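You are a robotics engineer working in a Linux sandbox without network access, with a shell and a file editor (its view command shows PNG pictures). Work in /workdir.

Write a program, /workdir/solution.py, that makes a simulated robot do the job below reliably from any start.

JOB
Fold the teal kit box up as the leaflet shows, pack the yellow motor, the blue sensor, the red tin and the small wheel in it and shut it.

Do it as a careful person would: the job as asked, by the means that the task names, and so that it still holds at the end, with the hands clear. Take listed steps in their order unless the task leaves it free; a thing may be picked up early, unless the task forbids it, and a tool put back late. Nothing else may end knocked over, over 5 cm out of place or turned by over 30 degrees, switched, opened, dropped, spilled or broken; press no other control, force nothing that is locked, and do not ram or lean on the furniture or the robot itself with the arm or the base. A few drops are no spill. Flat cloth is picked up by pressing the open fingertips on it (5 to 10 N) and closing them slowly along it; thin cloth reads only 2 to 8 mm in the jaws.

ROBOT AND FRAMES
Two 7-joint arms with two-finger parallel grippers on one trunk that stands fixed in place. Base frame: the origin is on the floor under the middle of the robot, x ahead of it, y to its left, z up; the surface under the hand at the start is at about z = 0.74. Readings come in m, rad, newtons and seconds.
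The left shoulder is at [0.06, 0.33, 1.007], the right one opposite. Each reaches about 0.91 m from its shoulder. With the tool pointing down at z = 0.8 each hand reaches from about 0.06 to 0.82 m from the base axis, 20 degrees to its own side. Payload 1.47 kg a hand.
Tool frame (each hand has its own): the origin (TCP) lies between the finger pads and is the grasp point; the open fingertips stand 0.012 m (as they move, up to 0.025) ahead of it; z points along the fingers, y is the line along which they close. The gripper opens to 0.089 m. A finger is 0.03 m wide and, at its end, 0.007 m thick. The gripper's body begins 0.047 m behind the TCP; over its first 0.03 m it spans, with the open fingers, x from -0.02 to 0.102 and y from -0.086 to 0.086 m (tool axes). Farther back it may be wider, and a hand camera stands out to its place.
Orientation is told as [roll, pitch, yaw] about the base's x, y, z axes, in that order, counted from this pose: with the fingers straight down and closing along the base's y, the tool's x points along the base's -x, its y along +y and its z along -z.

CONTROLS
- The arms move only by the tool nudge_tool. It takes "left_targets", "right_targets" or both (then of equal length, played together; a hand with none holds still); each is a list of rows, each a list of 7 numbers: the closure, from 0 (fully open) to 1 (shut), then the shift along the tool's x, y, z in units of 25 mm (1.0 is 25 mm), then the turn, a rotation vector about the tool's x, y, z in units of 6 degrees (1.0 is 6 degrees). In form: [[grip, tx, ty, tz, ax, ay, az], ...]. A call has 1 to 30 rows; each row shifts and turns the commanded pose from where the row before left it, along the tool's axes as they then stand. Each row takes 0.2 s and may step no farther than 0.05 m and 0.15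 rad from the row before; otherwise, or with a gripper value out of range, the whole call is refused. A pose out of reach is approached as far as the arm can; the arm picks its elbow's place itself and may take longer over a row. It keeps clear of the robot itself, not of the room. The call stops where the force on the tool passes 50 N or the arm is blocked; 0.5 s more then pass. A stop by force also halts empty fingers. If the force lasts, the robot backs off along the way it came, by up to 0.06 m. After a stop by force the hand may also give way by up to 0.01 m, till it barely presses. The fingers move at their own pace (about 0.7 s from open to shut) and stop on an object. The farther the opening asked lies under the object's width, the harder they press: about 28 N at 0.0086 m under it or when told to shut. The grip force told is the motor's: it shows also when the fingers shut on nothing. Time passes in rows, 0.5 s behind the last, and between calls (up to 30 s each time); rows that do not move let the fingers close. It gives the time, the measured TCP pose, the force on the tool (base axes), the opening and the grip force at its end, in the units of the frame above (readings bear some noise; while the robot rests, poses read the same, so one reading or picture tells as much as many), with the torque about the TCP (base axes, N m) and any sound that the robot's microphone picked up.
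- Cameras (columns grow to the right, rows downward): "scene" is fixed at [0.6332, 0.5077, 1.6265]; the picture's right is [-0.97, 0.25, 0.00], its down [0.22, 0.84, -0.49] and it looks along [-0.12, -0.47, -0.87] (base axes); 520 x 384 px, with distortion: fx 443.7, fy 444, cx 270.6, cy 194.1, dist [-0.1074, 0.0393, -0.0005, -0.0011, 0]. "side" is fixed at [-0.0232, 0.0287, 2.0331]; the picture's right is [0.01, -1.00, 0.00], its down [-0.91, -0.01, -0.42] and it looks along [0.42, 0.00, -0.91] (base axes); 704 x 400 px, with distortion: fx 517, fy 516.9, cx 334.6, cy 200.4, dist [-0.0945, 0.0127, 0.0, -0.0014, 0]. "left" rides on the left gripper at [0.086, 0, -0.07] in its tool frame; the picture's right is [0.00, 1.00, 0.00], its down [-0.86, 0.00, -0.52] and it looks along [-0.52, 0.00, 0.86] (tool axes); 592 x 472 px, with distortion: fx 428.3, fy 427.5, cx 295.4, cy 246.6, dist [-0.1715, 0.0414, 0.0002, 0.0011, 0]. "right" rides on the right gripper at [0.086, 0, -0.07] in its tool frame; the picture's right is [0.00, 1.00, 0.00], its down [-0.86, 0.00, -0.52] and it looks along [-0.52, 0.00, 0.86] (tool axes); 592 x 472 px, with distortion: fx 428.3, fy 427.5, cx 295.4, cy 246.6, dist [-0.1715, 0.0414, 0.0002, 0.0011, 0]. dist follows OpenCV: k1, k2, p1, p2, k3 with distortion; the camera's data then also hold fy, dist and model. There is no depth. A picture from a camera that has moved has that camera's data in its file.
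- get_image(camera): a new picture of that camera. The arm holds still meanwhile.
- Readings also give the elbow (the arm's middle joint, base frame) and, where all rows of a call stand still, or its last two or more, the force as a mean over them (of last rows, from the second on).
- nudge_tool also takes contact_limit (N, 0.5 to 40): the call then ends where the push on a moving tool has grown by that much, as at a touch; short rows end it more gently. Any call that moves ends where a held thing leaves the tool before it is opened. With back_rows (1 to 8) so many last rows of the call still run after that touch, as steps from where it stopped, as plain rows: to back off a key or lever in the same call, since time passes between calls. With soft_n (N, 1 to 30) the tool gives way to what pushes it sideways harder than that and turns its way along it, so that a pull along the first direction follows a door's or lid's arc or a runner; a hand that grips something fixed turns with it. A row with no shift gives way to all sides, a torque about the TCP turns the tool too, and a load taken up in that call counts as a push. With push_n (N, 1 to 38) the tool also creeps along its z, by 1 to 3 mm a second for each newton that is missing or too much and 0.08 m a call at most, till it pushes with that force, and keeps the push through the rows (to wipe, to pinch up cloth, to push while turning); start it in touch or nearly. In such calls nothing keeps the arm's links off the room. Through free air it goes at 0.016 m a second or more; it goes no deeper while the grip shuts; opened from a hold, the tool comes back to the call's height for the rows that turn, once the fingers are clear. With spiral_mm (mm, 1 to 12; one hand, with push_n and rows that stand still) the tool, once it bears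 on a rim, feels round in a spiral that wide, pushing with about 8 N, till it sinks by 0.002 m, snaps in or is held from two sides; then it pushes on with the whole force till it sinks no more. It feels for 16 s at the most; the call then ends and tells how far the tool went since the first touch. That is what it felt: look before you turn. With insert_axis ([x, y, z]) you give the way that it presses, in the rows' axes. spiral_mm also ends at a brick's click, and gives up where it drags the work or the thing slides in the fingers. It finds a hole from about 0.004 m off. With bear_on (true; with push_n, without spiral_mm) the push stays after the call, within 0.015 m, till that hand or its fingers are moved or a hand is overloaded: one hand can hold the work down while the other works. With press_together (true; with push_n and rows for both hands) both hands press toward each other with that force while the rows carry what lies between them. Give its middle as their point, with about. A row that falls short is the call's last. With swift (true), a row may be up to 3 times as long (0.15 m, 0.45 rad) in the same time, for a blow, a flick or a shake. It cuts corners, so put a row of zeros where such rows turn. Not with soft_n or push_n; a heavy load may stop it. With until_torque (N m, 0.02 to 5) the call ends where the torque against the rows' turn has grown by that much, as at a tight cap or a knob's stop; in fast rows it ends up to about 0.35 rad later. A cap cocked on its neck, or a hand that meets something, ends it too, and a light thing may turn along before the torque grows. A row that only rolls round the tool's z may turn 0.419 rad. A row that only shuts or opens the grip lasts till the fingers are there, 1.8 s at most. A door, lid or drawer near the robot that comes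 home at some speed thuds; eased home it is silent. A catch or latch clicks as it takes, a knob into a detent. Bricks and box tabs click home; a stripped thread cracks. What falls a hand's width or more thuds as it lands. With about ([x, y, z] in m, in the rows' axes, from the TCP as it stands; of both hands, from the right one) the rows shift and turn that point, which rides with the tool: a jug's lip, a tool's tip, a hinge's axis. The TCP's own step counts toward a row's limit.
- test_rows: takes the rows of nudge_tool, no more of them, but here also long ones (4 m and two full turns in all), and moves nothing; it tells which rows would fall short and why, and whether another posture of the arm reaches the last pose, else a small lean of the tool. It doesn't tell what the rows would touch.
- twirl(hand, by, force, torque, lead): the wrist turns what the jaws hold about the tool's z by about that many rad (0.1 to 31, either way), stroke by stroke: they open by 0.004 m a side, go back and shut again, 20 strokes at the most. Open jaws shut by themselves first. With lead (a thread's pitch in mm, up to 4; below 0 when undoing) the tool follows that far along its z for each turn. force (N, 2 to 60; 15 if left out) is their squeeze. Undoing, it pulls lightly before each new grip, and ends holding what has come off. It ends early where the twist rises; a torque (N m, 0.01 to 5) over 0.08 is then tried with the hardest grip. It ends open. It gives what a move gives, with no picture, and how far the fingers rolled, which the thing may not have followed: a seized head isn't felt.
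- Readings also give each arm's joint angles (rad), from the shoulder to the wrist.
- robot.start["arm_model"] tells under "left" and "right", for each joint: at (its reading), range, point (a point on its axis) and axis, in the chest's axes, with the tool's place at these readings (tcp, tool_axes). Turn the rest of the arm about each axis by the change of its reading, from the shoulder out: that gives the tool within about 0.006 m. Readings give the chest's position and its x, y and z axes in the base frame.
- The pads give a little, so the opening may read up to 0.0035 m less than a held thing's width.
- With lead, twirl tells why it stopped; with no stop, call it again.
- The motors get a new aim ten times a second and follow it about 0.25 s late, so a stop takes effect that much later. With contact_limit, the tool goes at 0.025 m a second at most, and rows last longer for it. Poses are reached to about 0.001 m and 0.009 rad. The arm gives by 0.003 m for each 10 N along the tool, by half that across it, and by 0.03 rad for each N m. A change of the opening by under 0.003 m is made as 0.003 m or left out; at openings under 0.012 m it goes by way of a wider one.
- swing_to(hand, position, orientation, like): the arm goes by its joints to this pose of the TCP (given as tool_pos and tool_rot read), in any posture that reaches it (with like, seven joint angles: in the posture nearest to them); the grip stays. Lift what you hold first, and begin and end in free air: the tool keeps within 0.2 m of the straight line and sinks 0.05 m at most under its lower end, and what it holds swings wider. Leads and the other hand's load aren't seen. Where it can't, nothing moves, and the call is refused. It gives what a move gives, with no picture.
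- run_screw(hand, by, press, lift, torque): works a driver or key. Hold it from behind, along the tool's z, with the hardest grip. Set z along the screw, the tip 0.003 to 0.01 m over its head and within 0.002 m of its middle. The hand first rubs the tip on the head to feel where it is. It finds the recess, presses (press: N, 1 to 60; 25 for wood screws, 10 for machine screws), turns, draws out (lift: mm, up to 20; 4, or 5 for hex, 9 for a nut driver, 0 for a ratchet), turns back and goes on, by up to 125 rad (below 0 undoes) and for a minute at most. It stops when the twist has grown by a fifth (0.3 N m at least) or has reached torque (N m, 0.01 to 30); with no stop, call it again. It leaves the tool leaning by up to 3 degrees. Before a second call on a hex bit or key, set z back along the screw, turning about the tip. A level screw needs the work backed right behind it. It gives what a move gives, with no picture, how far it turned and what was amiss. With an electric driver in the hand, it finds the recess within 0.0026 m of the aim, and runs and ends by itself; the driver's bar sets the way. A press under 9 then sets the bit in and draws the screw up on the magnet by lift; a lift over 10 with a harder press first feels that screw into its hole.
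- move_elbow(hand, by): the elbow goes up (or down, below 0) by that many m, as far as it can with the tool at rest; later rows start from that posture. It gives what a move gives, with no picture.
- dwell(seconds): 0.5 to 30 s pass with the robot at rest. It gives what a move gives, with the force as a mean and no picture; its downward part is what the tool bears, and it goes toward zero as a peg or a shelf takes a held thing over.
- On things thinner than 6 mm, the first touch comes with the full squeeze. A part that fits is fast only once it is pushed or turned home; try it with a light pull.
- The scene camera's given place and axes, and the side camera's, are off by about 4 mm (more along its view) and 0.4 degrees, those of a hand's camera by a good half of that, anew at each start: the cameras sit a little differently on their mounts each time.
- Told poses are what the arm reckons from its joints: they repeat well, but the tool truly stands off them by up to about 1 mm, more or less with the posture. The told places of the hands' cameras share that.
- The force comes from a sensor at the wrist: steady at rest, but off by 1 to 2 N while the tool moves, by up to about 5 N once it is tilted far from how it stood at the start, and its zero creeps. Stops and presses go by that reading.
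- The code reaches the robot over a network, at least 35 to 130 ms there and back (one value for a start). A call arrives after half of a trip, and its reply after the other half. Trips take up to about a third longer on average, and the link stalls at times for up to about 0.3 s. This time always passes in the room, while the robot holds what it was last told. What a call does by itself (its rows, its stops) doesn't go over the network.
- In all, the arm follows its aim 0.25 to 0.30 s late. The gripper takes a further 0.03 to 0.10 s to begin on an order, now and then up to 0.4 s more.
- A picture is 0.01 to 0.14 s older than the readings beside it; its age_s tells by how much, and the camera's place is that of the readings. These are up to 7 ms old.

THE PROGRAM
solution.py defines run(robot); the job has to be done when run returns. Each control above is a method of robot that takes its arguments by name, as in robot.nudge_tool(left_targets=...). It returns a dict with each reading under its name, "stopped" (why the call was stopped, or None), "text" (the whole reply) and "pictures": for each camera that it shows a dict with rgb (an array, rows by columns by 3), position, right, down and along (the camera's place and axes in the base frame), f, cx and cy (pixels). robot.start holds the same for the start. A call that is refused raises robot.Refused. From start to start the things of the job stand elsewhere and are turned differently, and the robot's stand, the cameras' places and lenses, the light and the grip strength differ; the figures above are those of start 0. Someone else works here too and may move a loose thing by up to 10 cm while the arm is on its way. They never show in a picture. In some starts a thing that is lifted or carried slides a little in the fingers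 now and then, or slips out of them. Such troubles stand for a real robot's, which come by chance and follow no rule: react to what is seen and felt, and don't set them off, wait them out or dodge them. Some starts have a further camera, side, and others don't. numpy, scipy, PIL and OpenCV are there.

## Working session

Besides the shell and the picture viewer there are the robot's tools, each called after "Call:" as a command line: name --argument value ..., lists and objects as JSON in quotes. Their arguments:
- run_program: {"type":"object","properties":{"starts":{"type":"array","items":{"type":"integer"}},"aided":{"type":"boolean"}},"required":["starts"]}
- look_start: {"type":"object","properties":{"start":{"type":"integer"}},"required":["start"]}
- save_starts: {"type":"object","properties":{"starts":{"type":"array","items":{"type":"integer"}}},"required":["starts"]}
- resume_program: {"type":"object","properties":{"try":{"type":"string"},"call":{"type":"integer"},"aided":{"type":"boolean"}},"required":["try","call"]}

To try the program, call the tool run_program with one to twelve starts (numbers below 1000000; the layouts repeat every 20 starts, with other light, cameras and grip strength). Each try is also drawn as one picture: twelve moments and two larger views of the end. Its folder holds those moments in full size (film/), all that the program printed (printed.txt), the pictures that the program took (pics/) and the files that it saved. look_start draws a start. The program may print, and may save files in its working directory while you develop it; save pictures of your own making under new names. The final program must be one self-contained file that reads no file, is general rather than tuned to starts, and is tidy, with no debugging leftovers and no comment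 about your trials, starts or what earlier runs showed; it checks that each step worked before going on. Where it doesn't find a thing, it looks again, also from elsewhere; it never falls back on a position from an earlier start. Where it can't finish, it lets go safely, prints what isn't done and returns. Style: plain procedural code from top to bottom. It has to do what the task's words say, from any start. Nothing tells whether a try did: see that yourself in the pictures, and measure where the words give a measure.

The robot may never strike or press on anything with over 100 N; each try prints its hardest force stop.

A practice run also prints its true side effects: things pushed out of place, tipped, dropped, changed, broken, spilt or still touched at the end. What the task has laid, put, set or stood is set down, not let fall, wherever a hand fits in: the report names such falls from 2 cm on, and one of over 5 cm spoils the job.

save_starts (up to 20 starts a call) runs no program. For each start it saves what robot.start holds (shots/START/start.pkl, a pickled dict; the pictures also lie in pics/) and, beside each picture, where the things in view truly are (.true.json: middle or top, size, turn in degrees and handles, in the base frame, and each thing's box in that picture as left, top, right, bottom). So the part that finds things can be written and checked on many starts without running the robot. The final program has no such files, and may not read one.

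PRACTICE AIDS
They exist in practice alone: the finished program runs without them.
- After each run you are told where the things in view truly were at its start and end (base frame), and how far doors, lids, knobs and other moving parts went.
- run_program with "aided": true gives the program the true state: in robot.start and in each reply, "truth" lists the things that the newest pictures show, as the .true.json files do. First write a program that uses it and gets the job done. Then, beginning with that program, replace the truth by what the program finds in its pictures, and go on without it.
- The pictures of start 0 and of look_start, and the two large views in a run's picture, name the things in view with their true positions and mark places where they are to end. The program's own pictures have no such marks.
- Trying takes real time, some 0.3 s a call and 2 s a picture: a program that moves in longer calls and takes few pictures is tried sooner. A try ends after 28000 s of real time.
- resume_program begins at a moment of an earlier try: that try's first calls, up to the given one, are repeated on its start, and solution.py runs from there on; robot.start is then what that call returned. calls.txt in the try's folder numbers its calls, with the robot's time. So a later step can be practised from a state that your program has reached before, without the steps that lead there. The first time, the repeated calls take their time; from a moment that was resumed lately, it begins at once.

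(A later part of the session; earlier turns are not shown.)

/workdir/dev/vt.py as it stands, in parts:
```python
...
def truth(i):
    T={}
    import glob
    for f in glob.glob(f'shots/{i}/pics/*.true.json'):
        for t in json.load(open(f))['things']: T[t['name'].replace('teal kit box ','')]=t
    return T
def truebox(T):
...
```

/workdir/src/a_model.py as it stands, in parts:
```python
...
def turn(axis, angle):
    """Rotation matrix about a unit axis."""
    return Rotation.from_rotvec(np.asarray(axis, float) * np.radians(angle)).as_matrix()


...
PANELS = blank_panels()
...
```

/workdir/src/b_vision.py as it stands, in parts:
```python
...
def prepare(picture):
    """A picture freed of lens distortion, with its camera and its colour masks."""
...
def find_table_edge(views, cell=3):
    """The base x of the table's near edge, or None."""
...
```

Call:
resume_program --try "043_start0" --call 220 --aided true

```text
start 0: the program ran to its end; ended at 638 s after 64 calls; force stops 0; side effects: none; picture: runs/044_start0/film.png
truly, at the start (base frame, m): teal kit box middle [0.513, -0.012, 0.741], turned 161.0 degrees; yellow motor middle [0.362, 0.253, 0.749], turned -110.0 degrees; teal kit box inside top [0.512, -0.014, 0.743], turned 161.0 degrees; blue sensor middle [0.461, 0.3, 0.749], turned -99.0 degrees; red tin middle [0.535, 0.246, 0.749], turned -95.0 degrees; small wheel middle [0.648, 0.285, 0.749], turned -108.0 degrees; teal kit box back wall middle [0.477, -0.114, 0.741], turned to -0.0 degrees (shut 90.0, open 0.0); teal kit box right back ear middle [0.363, -0.073, 0.741], turned to 0.0 degrees (shut 90.0, open 0.0); teal kit box lid middle [0.443, -0.211, 0.741], turned to 0.0 degrees (shut 90.0, open 0.0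); teal kit box right side middle [0.399, 0.028, 0.741], turned to 0.0 degrees (shut 90.0, open 0.0); teal kit box right lid wing middle [0.338, -0.178, 0.741], turned to 0.0 degrees (shut 90.0, open 0.0); teal kit box left back ear middle [0.591, -0.153, 0.741], turned to 0.0 degrees (shut 90.0, open 0.0); teal kit box left side middle [0.627, -0.052, 0.741], turned to 0.0 degrees (shut 90.0, open 0.0); teal kit box left lid wing middle [0.545, -0.251, 0.741], turned to 0.0 degrees (shut 90.0, open 0.0); teal kit box front wall middle [0.549, 0.09, 0.741], turned to -0.0 degrees (shut 90.0, open 0.0); teal kit box lid flap middle [0.41, -0.304, 0.741], turned to 0.0 degrees (shut 90.0, open 0.0)
truly, at the end (base frame, m): teal kit box middle [0.466, 0.002, 0.741], turned -180.0 degrees; yellow motor middle [0.362, 0.253, 0.749], turned -110.0 degrees; blue sensor middle [0.461, 0.3, 0.749], turned -99.0 degrees; red tin middle [0.535, 0.246, 0.749], turned -95.0 degrees; small wheel middle [0.648, 0.285, 0.749], turned -108.0 degrees; teal kit box wall top middle [0.465, 0.08, 0.795], turned to 78.9 degrees (shut 90.0, open 0.0); teal kit box back wall middle [0.466, -0.081, 0.768], turned to 87.7 degrees (shut 90.0, open 0.0); teal kit box lid middle [0.466, -0.005, 0.792], turned to 94.1 degrees (shut 90.0, open 0.0); teal kit box front wall middle [0.465, 0.084, 0.768], turned to 89.6 degrees (shut 90.0, open 0.0); teal kit box inner wall middle [0.465, 0.077, 0.77], turned to 100.1 degrees (shut 90.0, open 0.0); teal kit box lid flap middle [0.465, 0.072, 0.768], turned to 85.7 degrees (shut 90.0, open 0.0); teal kit box right back ear middle [0.402, -0.077, 0.768], turned to 89.6 degrees (shut 90.0, open 0.0); teal kit box left lid wing middle [0.555, -0.002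, 0.772], turned to 89.9 degrees (shut 90.0, open 0.0); teal kit box right lid wing middle [0.376, -0.003, 0.772], turned to 88.8 degrees (shut 90.0, open 0.0); teal kit box left side middle [0.559, 0.003, 0.768], turned to 91.0 degrees (shut 90.0, open 0.0); teal kit box right side middle [0.372, 0.001, 0.768], turned to 89.6 degrees (shut 90.0, open 0.0)
truly, parts that move: teal kit box back wall turns from 90 (shut) to 0 (open) degrees: -0 at the start, -0.2 to 90.5 on the way, 87.7 at the end; teal kit box right back ear turns from 90 (shut) to 0 (open) degrees: 0 at the start, 0 to 90.4 on the way, 89.6 at the end; teal kit box lid turns from 90 (shut) to 0 (open) degrees: 0 at the start, 0 to 94.1 on the way, 94.1 at the end; teal kit box right side turns from 90 (shut) to 0 (open) degrees: 0 at the start, 0 to 89.7 on the way, 89.6 at the end; teal kit box right lid wing turns from 90 (shut) to 0 (open) degrees: 0 at the start, 0 to 89 on the way, 88.8 at the end; teal kit box left back ear turns from 90 (shut) to 0 (open) degrees: 0 at the start, 0 to 91.4 on the way, 89.5 at the end; teal kit box left side turns from 90 (shut) to 0 (open) degrees: 0 at the start, 0 to 91.1 on the way, 91 at the end; teal kit box left lid wing turns from 90 (shut) to 0 (open) degrees: 0 at the start, 0 to 90 on the way, 89.9 at the end
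220 l l[   0.9 -160.2    3. ] F[ 3.7  1.4 38.3] o0 d(0,0,0) fs=91 ns=90 ffe=90 nfe=90 fbe=91 nbe=90 fw=90 rim=79 in=100 flap=56 fwi=90 nwi=89
{'left': array([-0.3,  0.4, -1. ])}
226 hold l[ 1.  88.6 51.6] F[-3.   5.6 33.3] o0 d(-0,-1,-0)
233 lift27 r-5.0 r[  -0.3 -273.    69.3] F[-0.9 -9.8  3.9] o89 d(-0,-1,-0) lid=26 flap=61
239 rest d(0,-1,-0) lid=32 flap=55
MARK lifted 239
243 root r[  72.3 -159.4    9.2] F[ 1.  -1.  -0.1] o88 d(0,-2,-0) bw=6 lid=56
245 wall r[  72.9 -144.1   37.4] F[ 0.6 -3.9 -0.8] o89 d(1,-2,-0) TILT1 bw=31 lid=51
247 wall r[  72.4 -113.1   55.8] F[ 1.1 -2.8  0.9] o89 d(1,-2,-0) bw=64
249 wall r[ 72.  -80.8  57.2] F[ 0.2 -5.2  2.5] o89 d(1,-1,-0) bw=90 lid=56
250 held r[ 71.7 -80.   57. ] F[ 0.1 -3.9  2.1] o89 d(1,-2,-0)
252 rest d(1,-2,-0) bw=49 lid=37
MARK back 252
256 upright r[  0.9 -78.9  59. ] F[ 0.7 -3.1  1.5] o0 d(1,-2,-0) bw=90 lid=54
258 press r[  1.1 -78.5  58.6] F[ 1.2 -3.  18.6] o0 d(1,-2,-0) lid=55
262 ready l[  0.8 130.   63.1] F[-0.3 -0.3 -0.3] o0 d(1,-1,-0)
aim-meas [-0.7  0.   0.9]
264 rolled r[  1.  -78.2  56.8] F[-0.3 -4.7 19.1] o0 d(1,-1,-0) lid=68
266 flap l[  0.1 105.8  62.2] F[ 0.1  2.3 -0.5] o0 d(1,-1,1) lid=66 flap=70
268 flap l[ 0.6 95.1 62.6] F[ 0.1  2.6 -0.4] o0 d(1,-0,1) flap=86
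270 flap l[-0.  85.1 62. ] F[-0.6  2.4 -0.3] o0 d(1,-0,1) flap=101
272 rolled r[  1.2 -77.5  56.7] F[ 0.4 -4.2 17.9] o0 d(1,-0,1) lid=72
274 rolled r[  1.2 -77.1  56.5] F[-1.1 -5.7 18.9] o0 d(1,-0,1) lid=77 flap=99
274 l l[ 0.  86.2 62.6] F[ 0.1  3.3 -0.2] o0 d(1,-0,1)
276 off l[  0.3 114.6  63.4] F[-0.2 -0.2 -0.1] o0 d(1,0,1) lid=79 flap=97
278 rolled r[  1.4 -76.5  55.5] F[ 0.7 -2.4 18.2] o0 d(1,0,1) lid=91 flap=89
ALL fs=91 ns=90 ffe=90 nfe=90 fbe=91 nbe=90 fw=90 rim=79 in=100 bw=90 lid=91 flap=89 fwi=90 nwi=89
MARK shut 279
ALL fs=91 ns=90 ffe=90 nfe=90 fbe=90 nbe=90 fw=90 rim=79 in=100 bw=88 lid=94 flap=86 fwi=90 nwi=89
```

```bash
cd /workdir
cp -r src src_044; cat dev/vt.py; cat dev/top.py | head -40; python3 - <<'E'
import json,pickle,numpy as np
for s in range(20):
    st=pickle.load(open(f'/workdir/shots/{s}/start.pkl','rb'))
    print(s,list(st['pictures']),np.round(st['chest position'],3),np.round(st['left_tool_pos'],2),np.round(st['right_tool_pos'],2),np.round(st['left_tool_rot'],1),np.round(st['pictures']['scene']['position'],2),st['pictures']['scene']['rgb'].shape,st['pictures']['left']['rgb'].shape,round(st['pictures']['left']['f']))
print(st.keys()); print(st['pictures']['left'].keys())
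E
```

```text
import pickle,json,time
exec(open('src/a_model.py').read()+open('src/b_vision.py').read())
state['table']=740
def truth(i):
    T={}
    import glob
    for f in glob.glob(f'shots/{i}/pics/*.true.json'):
        for t in json.load(open(f))['things']: T[t['name'].replace('teal kit box ','')]=t
    return T
def truebox(T):
    A=[];B=[]
    for n,t in T.items():
        k={'back wall':(0,-81.6),'front wall':(0,81.6),'lid':(0,-134.7),'lid flap':(0,-287.5),'inner wall':(0,141.2)}.get(n)
        if k: A.append(k); B.append(np.array(t['pivot'][:2])*1000)
    A.append((0,0)); B.append(np.array(T['teal kit box']['centre'][:2])*1000)
    A=np.array(A,float);B=np.array(B); a=A-A.mean(0); b=B-B.mean(0)
    yaw=np.degrees(np.arctan2((a[:,0]*b[:,1]-a[:,1]*b[:,0]).sum(),(a*b).sum()))
    o=B.mean(0)-turn(Z,yaw)[:2,:2]@A.mean(0); return np.array([*o,yaw])
if __name__=='__main__':
  np.set_printoptions(precision=1,suppress=True)
  for i in range(20):
    s=pickle.load(open(f'shots/{i}/start.pkl','rb')); t0=time.time()
    V={c:prepare(p) for c,p in s['pictures'].items()}
    vs=[V[c] for c in('scene','left','right')]
    b,sc=search_blank(vs); tb=truebox(truth(i)); t1=time.time()
    f=lambda b:np.array([b['x'],b['y'],b['yaw']])-tb
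    b1,n1=fit_box([V['scene']],b,dict(x=20,y=20,yaw=5)); b2,n2=fit_box([V['right']],b,dict(x=20,y=20,yaw=5))
    print(i,'%.2f'%sc,f(b),f(b1),n1,f(b2),n2,[find_table_edge([V[c]]) for c in V],'%.1f %.1f'%(t1-t0,time.time()-t1))
exec(open('dev/vt.py').read().split("if __name__")[0])
out=[]
for i in range(20):
    s=pickle.load(open(f'shots/{i}/start.pkl','rb'))
    v=prepare(s['pictures']['scene']); cell=4
    im=np.dstack([from_above(v,c,cell) for c in v['rgb'][::-1]]).clip(0,255).astype(np.uint8).copy()
    e=find_table_edge([v]); T=truth(i)
    print(i,e,T['teal kit box']['size'],round(truebox(T)[0]-e),end=' | ')
    for *_,o in PANELS.values():
        p=(np.array(o)+[e+172,-100]-[MAP_X[0],MAP_Y[0]])/cell
        cv2.polylines(im,[np.round(p[:,::-1]).astype(np.int32)],True,(0,0,255),1)
    im=im[20:215,40:280][::-1,::-1].copy(); cv2.putText(im,str(i),(5,20),0,0.7,(255,0,0),2); out.append(im)
cv2.imwrite('dev/top.png',np.vstack([np.hstack(out[k:k+5]) for k in range(0,20,5)]))
0 ['scene', 'right', 'left', 'side'] [-0.    -0.     1.007] [0.47 0.41 0.98] [ 0.45 -0.09  1.  ] [0. 0. 0.] [0.63 0.51 1.63] (384, 520, 3) (472, 592, 3) 428
1 ['scene', 'right', 'left', 'side'] [-0.     0.     1.007] [0.51 0.43 0.98] [ 0.54 -0.04  1.03] [0. 0. 0.] [0.82 0.52 1.52] (384, 520, 3) (472, 592, 3) 428
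2 ['scene', 'right', 'left', 'side'] [-0.     0.     1.007] [0.48 0.34 1.  ] [ 0.46 -0.06  1.  ] [0. 0. 0.] [ 0.41 -0.99  1.65] (384, 520, 3) (472, 592, 3) 428
3 ['scene', 'right', 'left', 'side'] [-0.     0.     1.007] [0.46 0.39 0.98] [ 0.39 -0.06  1.08] [ 0. -0.  0.] [ 0.33 -0.6   1.54] (384, 520, 3) (472, 592, 3) 428
4 ['scene', 'right', 'left', 'side'] [-0.    -0.     1.007] [0.38 0.26 1.08] [ 0.46 -0.08  0.99] [0. 0. 0.] [0.44 0.72 1.38] (384, 520, 3) (472, 592, 3) 428
5 ['scene', 'right', 'left', 'side'] [-0.     0.     1.007] [0.49 0.42 1.03] [ 0.46 -0.03  1.02] [-0.  0.  0.] [0.03 0.69 1.48] (384, 520, 3) (472, 592, 3) 428
6 ['scene', 'right', 'left', 'side'] [-0.     0.     1.007] [0.56 0.34 0.97] [ 0.39 -0.06  1.06] [0. 0. 0.] [ 0.15 -0.65  1.44] (384, 520, 3) (472, 592, 3) 428
7 ['scene', 'right', 'left', 'side'] [ 0.    -0.     1.007] [0.4  0.3  1.04] [ 0.45 -0.11  1.01] [0. 0. 0.] [ 0.11 -0.9   1.66] (384, 520, 3) (472, 592, 3) 428
8 ['scene', 'right', 'left', 'side'] [0.    0.    1.007] [0.49 0.34 1.05] [ 0.38 -0.1   1.07] [ 0. -0.  0.] [0.84 0.53 1.45] (384, 520, 3) (472, 592, 3) 428
9 ['scene', 'right', 'left', 'side'] [0.    0.    1.007] [0.37 0.28 1.08] [ 0.46 -0.06  1.  ] [0. 0. 0.] [ 0.15 -0.77  1.43] (384, 520, 3) (472, 592, 3) 428
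10 ['scene', 'right', 'left', 'side'] [-0.     0.     1.007] [0.44 0.5  1.08] [ 0.46 -0.02  1.01] [0. 0. 0.] [ 0.27 -0.63  1.49] (384, 520, 3) (472, 592, 3) 428
11 ['scene', 'right', 'left', 'side'] [0.    0.    1.007] [0.38 0.33 1.06] [ 0.46 -0.06  1.01] [0. 0. 0.] [0.7  0.59 1.45] (384, 520, 3) (472, 592, 3) 428
12 ['scene', 'right', 'left', 'side'] [-0.    -0.     1.007] [0.4  0.24 1.08] [ 0.45 -0.09  0.99] [-0.  0.  0.] [0.59 0.63 1.5 ] (384, 520, 3) (472, 592, 3) 428
13 ['scene', 'right', 'left', 'side'] [-0.     0.     1.007] [0.48 0.46 1.02] [0.39 0.03 1.06] [ 0. -0. -0.] [0.19 0.83 1.34] (384, 520, 3) (472, 592, 3) 428
14 ['scene', 'right', 'left', 'side'] [ 0.    -0.     1.007] [0.46 0.27 0.98] [ 0.44 -0.16  0.99] [-0.  0.  0.] [ 0.3  -0.8   1.35] (384, 520, 3) (472, 592, 3) 428
15 ['scene', 'right', 'left', 'side'] [0.    0.    1.007] [0.47 0.42 1.03] [ 0.38 -0.08  1.08] [0. 0. 0.] [ 0.02 -0.74  1.38] (384, 520, 3) (472, 592, 3) 428
16 ['scene', 'right', 'left', 'side'] [ 0.    -0.     1.007] [0.44 0.28 1.02] [ 0.38 -0.07  1.07] [0. 0. 0.] [-0.08  0.4   1.53] (384, 520, 3) (472, 592, 3) 428
17 ['scene', 'right', 'left', 'side'] [-0.     0.     1.007] [0.49 0.45 0.98] [ 0.58 -0.09  0.98] [0. 0. 0.] [0.36 0.81 1.92] (384, 520, 3) (472, 592, 3) 428
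18 ['scene', 'right', 'left', 'side'] [0.    0.    1.007] [0.53 0.36 1.02] [ 0.46 -0.03  1.05] [ 0. -0.  0.] [-0.1   0.45  1.47] (384, 520, 3) (472, 592, 3) 428
19 ['scene', 'right', 'left', 'side'] [ 0.    -0.     1.007] [0.48 0.44 1.02] [ 0.45 -0.11  1.04] [0. 0. 0.] [ 0.38 -0.73  1.39] (384, 520, 3) (472, 592, 3) 428
dict_keys(['stopped', 'text', 't', 'left_tool_pos', 'left_tool_rot', 'left_contact_force', 'left_moment', 'left_opening', 'left_gripper_force', 'left_joint angles', 'left_elbow', 'right_tool_pos', 'right_tool_rot', 'right_contact_force', 'right_moment', 'right_opening', 'right_gripper_force', 'right_joint angles', 'right_elbow', 'chest position', 'chest axes', 'pictures', 'arm_model'])
dict_keys(['position', 'right', 'down', 'along', 'f', 'cx', 'cy', 'fy', 'dist', 'model', 'age_s', 'rgb'])
```

View /workdir/dev/top.png

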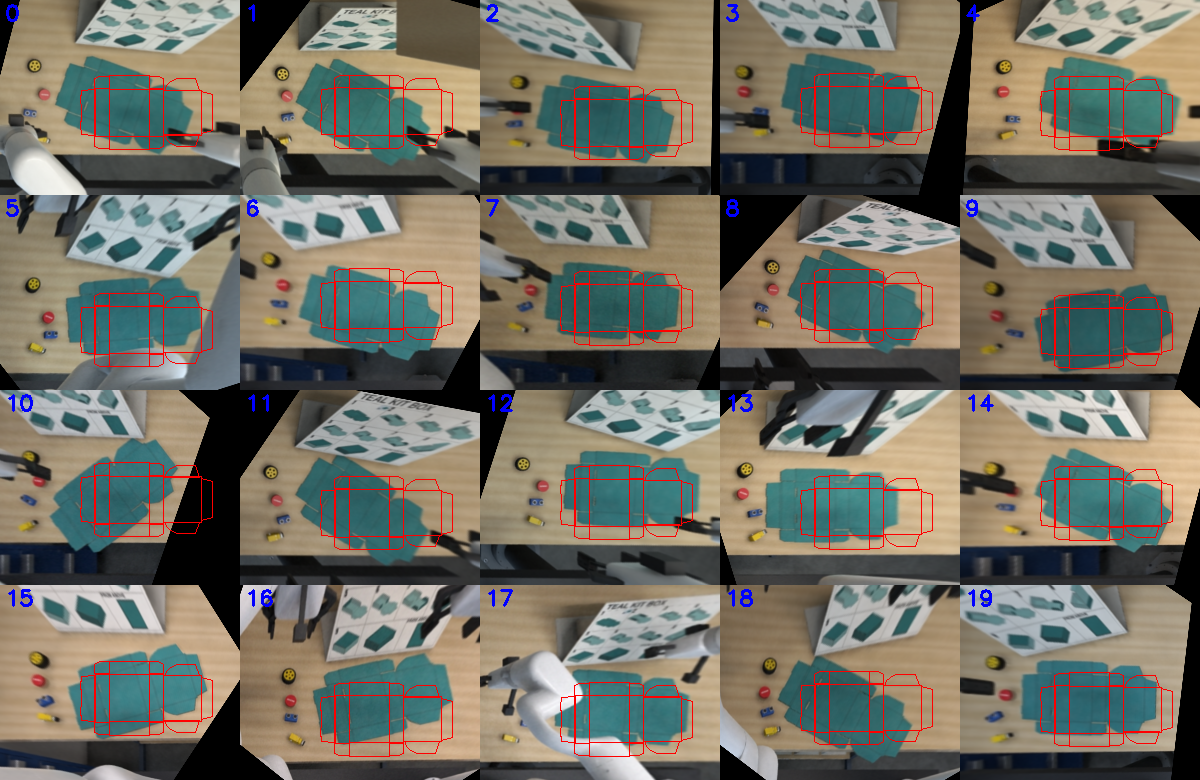

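```bash
cd /workdir && cat > dev/lay.py <<'E'
exec(open('dev/vt.py').read().split("if __name__")[0])
np.set_printoptions(precision=0,suppress=True,linewidth=200)
for i in range(20):
    s=pickle.load(open(f'shots/{i}/start.pkl','rb'))
    v=prepare(s['pictures']['scene']); e=find_table_edge([v]); T=truth(i); b=truebox(T)
    R=turn(Z,b[2])[:2,:2]; P=lambda x,y:R@[x,y]+b[:2]
    allp=np.array([P(*c) for p in PANELS.values() for c in p[3]])
    its=' '.join('%s(%d,%d,%d)'%(n.split()[1][0],*(np.array(T[n]['centre'][:2])*1000),T[n]['yaw']) for n in('yellow motor','blue sensor','red tin','small wheel') if n in T)
    print(i,'e%.0f'%e,b,'near-edge',np.array([P(-147,y)[0]-e for y in(35,-35)]),'mid-can %.0f'%((allp[:,0].min()+allp[:,0].max())/2-e),'ymax %.0f'%allp[:,1].max(),its)
print(T['yellow motor'],T['blue sensor'],T['red tin'],T['small wheel'])
E
python3 dev/lay.py
```

```text
0 e286 [513. -12. -19.] near-edge [101.  77.] mid-can 208 ymax 200 m(362,253,-110) s(461,300,-99) t(535,246,-95) w(648,285,-108)
1 e288 [491. -20. -28.] near-edge [89. 56.] mid-can 175 ymax 193 m(353,242,-72) s(445,224,-80) t(531,231,-124) w(617,250,-116)
2 e244 [442. -24. -12.] near-edge [62. 48.] mid-can 189 ymax 184 m(335,234,-100) s(413,261,-86) t(470,241,-79) w(576,239,-102)
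3 e294 [525. -39. -12.] near-edge [94. 80.] mid-can 221 ymax 169 m(379,227,-81) s(461,243,-100) t(536,300,-100) w(612,306,-99)
4 e282 [517. -99. -12.] near-edge [98. 83.] mid-can 225 ymax 109 m(377,236,-72) s(437,215,-93) t(543,258,-88) w(640,252,-83)
5 e196 [420. -41.   5.] near-edge [75. 81.] mid-can 225 ymax 160 m(288,277,-110) s(345,223,-89) t(409,237,-113) w(538,296,-53)
6 e294 [443. -44. -16.] near-edge [17. -2.] mid-can 134 ymax 167 m(391,244,-93) s(461,234,-94) t(529,211,-87) w(628,263,-106)
7 e282 [490. -46.  -5.] near-edge [64. 58.] mid-can 206 ymax 156 m(379,248,-109) s(465,227,-69) t(526,195,-85) w(603,239,-120)
8 e292 [508. -55. -24.] near-edge [96. 68.] mid-can 191 ymax 158 m(400,248,-104) s(460,260,-111) t(535,219,-96) w(622,221,-75)
9 e190 [ 366. -103.   12.] near-edge [26. 40.] mid-can 186 ymax 105 m(293,255,-68) s(353,171,-102) t(418,232,-112) w(525,250,-112)
10 e298 [447.  22.  38.] near-edge [12. 55.] mid-can 187 ymax 230 m(362,302,-63) s(463,308,-120) t(536,257,-98) w(629,296,-106)
11 e244 [460. -12. -32.] near-edge [110.  73.] mid-can 184 ymax 199 m(326,280,-76) s(391,246,-75) t(468,276,-107) w(578,299,-121)
12 e286 [ 518. -107.   -2.] near-edge [87. 84.] mid-can 233 ymax 92 m(391,205,-110) s(465,202,-91) t(529,182,-87) w(614,259,-63)
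13 e246 [441.  39.  -0.] near-edge [48. 47.] mid-can 194 ymax 236 m(321,273,-61) s(409,283,-80) t(482,338,-111) w(576,325,-59)
14 e282 [ 498. -100.  -25.] near-edge [97. 67.] mid-can 190 ymax 113 m(355,174,-110) s(447,217,-95) t(509,182,-116) w(595,257,-85)
15 e282 [465. -79.  15.] near-edge [31. 49.] mid-can 196 ymax 132 m(373,196,-100) s(440,213,-65) t(515,228,-101) w(598,231,-109)
16 e198 [426. -76.  12.] near-edge [76. 90.] mid-can 237 ymax 132 m(276,197,-118) s(365,218,-98) t(426,221,-110) w(525,226,-99)
17 e198 [412. -78.  -4.] near-edge [70. 64.] mid-can 213 ymax 124 m(288,302,-105) s(348,235,-101) t(413,245,-109) w(521,275,-110)
18 e244 [431. -28. -28.] near-edge [74. 41.] mid-can 159 ymax 185 m(313,208,-77) s(390,227,-72) t(461,239,-70) w(569,218,-104)
19 e238 [460. -37.  -2.] near-edge [77. 75.] mid-can 223 ymax 162 m(308,222,-72) s(389,258,-61) t(472,203,-99) w(599,248,-128)
{'name': 'yellow motor', 'centre': [0.308, 0.222, 0.749], 'size': [0.063, 0.032, 0.019], 'yaw': -72.0, 'tilt': 0, 'foot_top_z': [0.74, 0.759]} {'name': 'blue sensor', 'centre': [0.389, 0.258, 0.749], 'size': [0.048, 0.025, 0.019], 'yaw': -61.0, 'tilt': 0, 'foot_top_z': [0.74, 0.759], 'box': [20, -11, 91, 47]} {'name': 'red tin', 'centre': [0.472, 0.203, 0.749], 'size': [0.044, 0.044, 0.018], 'yaw': -99.0, 'tilt': 0, 'foot_top_z': [0.74, 0.758], 'box': [-13, 93, 46, 151]} {'name': 'small wheel', 'centre': [0.599, 0.248, 0.749], 'size': [0.054, 0.054, 0.018], 'yaw': -128.0, 'tilt': 0, 'foot_top_z': [0.74, 0.758], 'box': [66, 218, 124, 273]}
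```

```bash
cd /workdir && python3 - <<'E'
from PIL import Image
S=Image.new('RGB',(1184,708))
for k,s in enumerate((3,4,9,13,16,19)):
    S.paste(Image.open(f'shots/{s}/pics/000_left.png').resize((394,314)),(k%3*394,k//3*314))
S.crop((0,0,1184,628)).save('dev/a.png')
E
```

```text
(no output)
```

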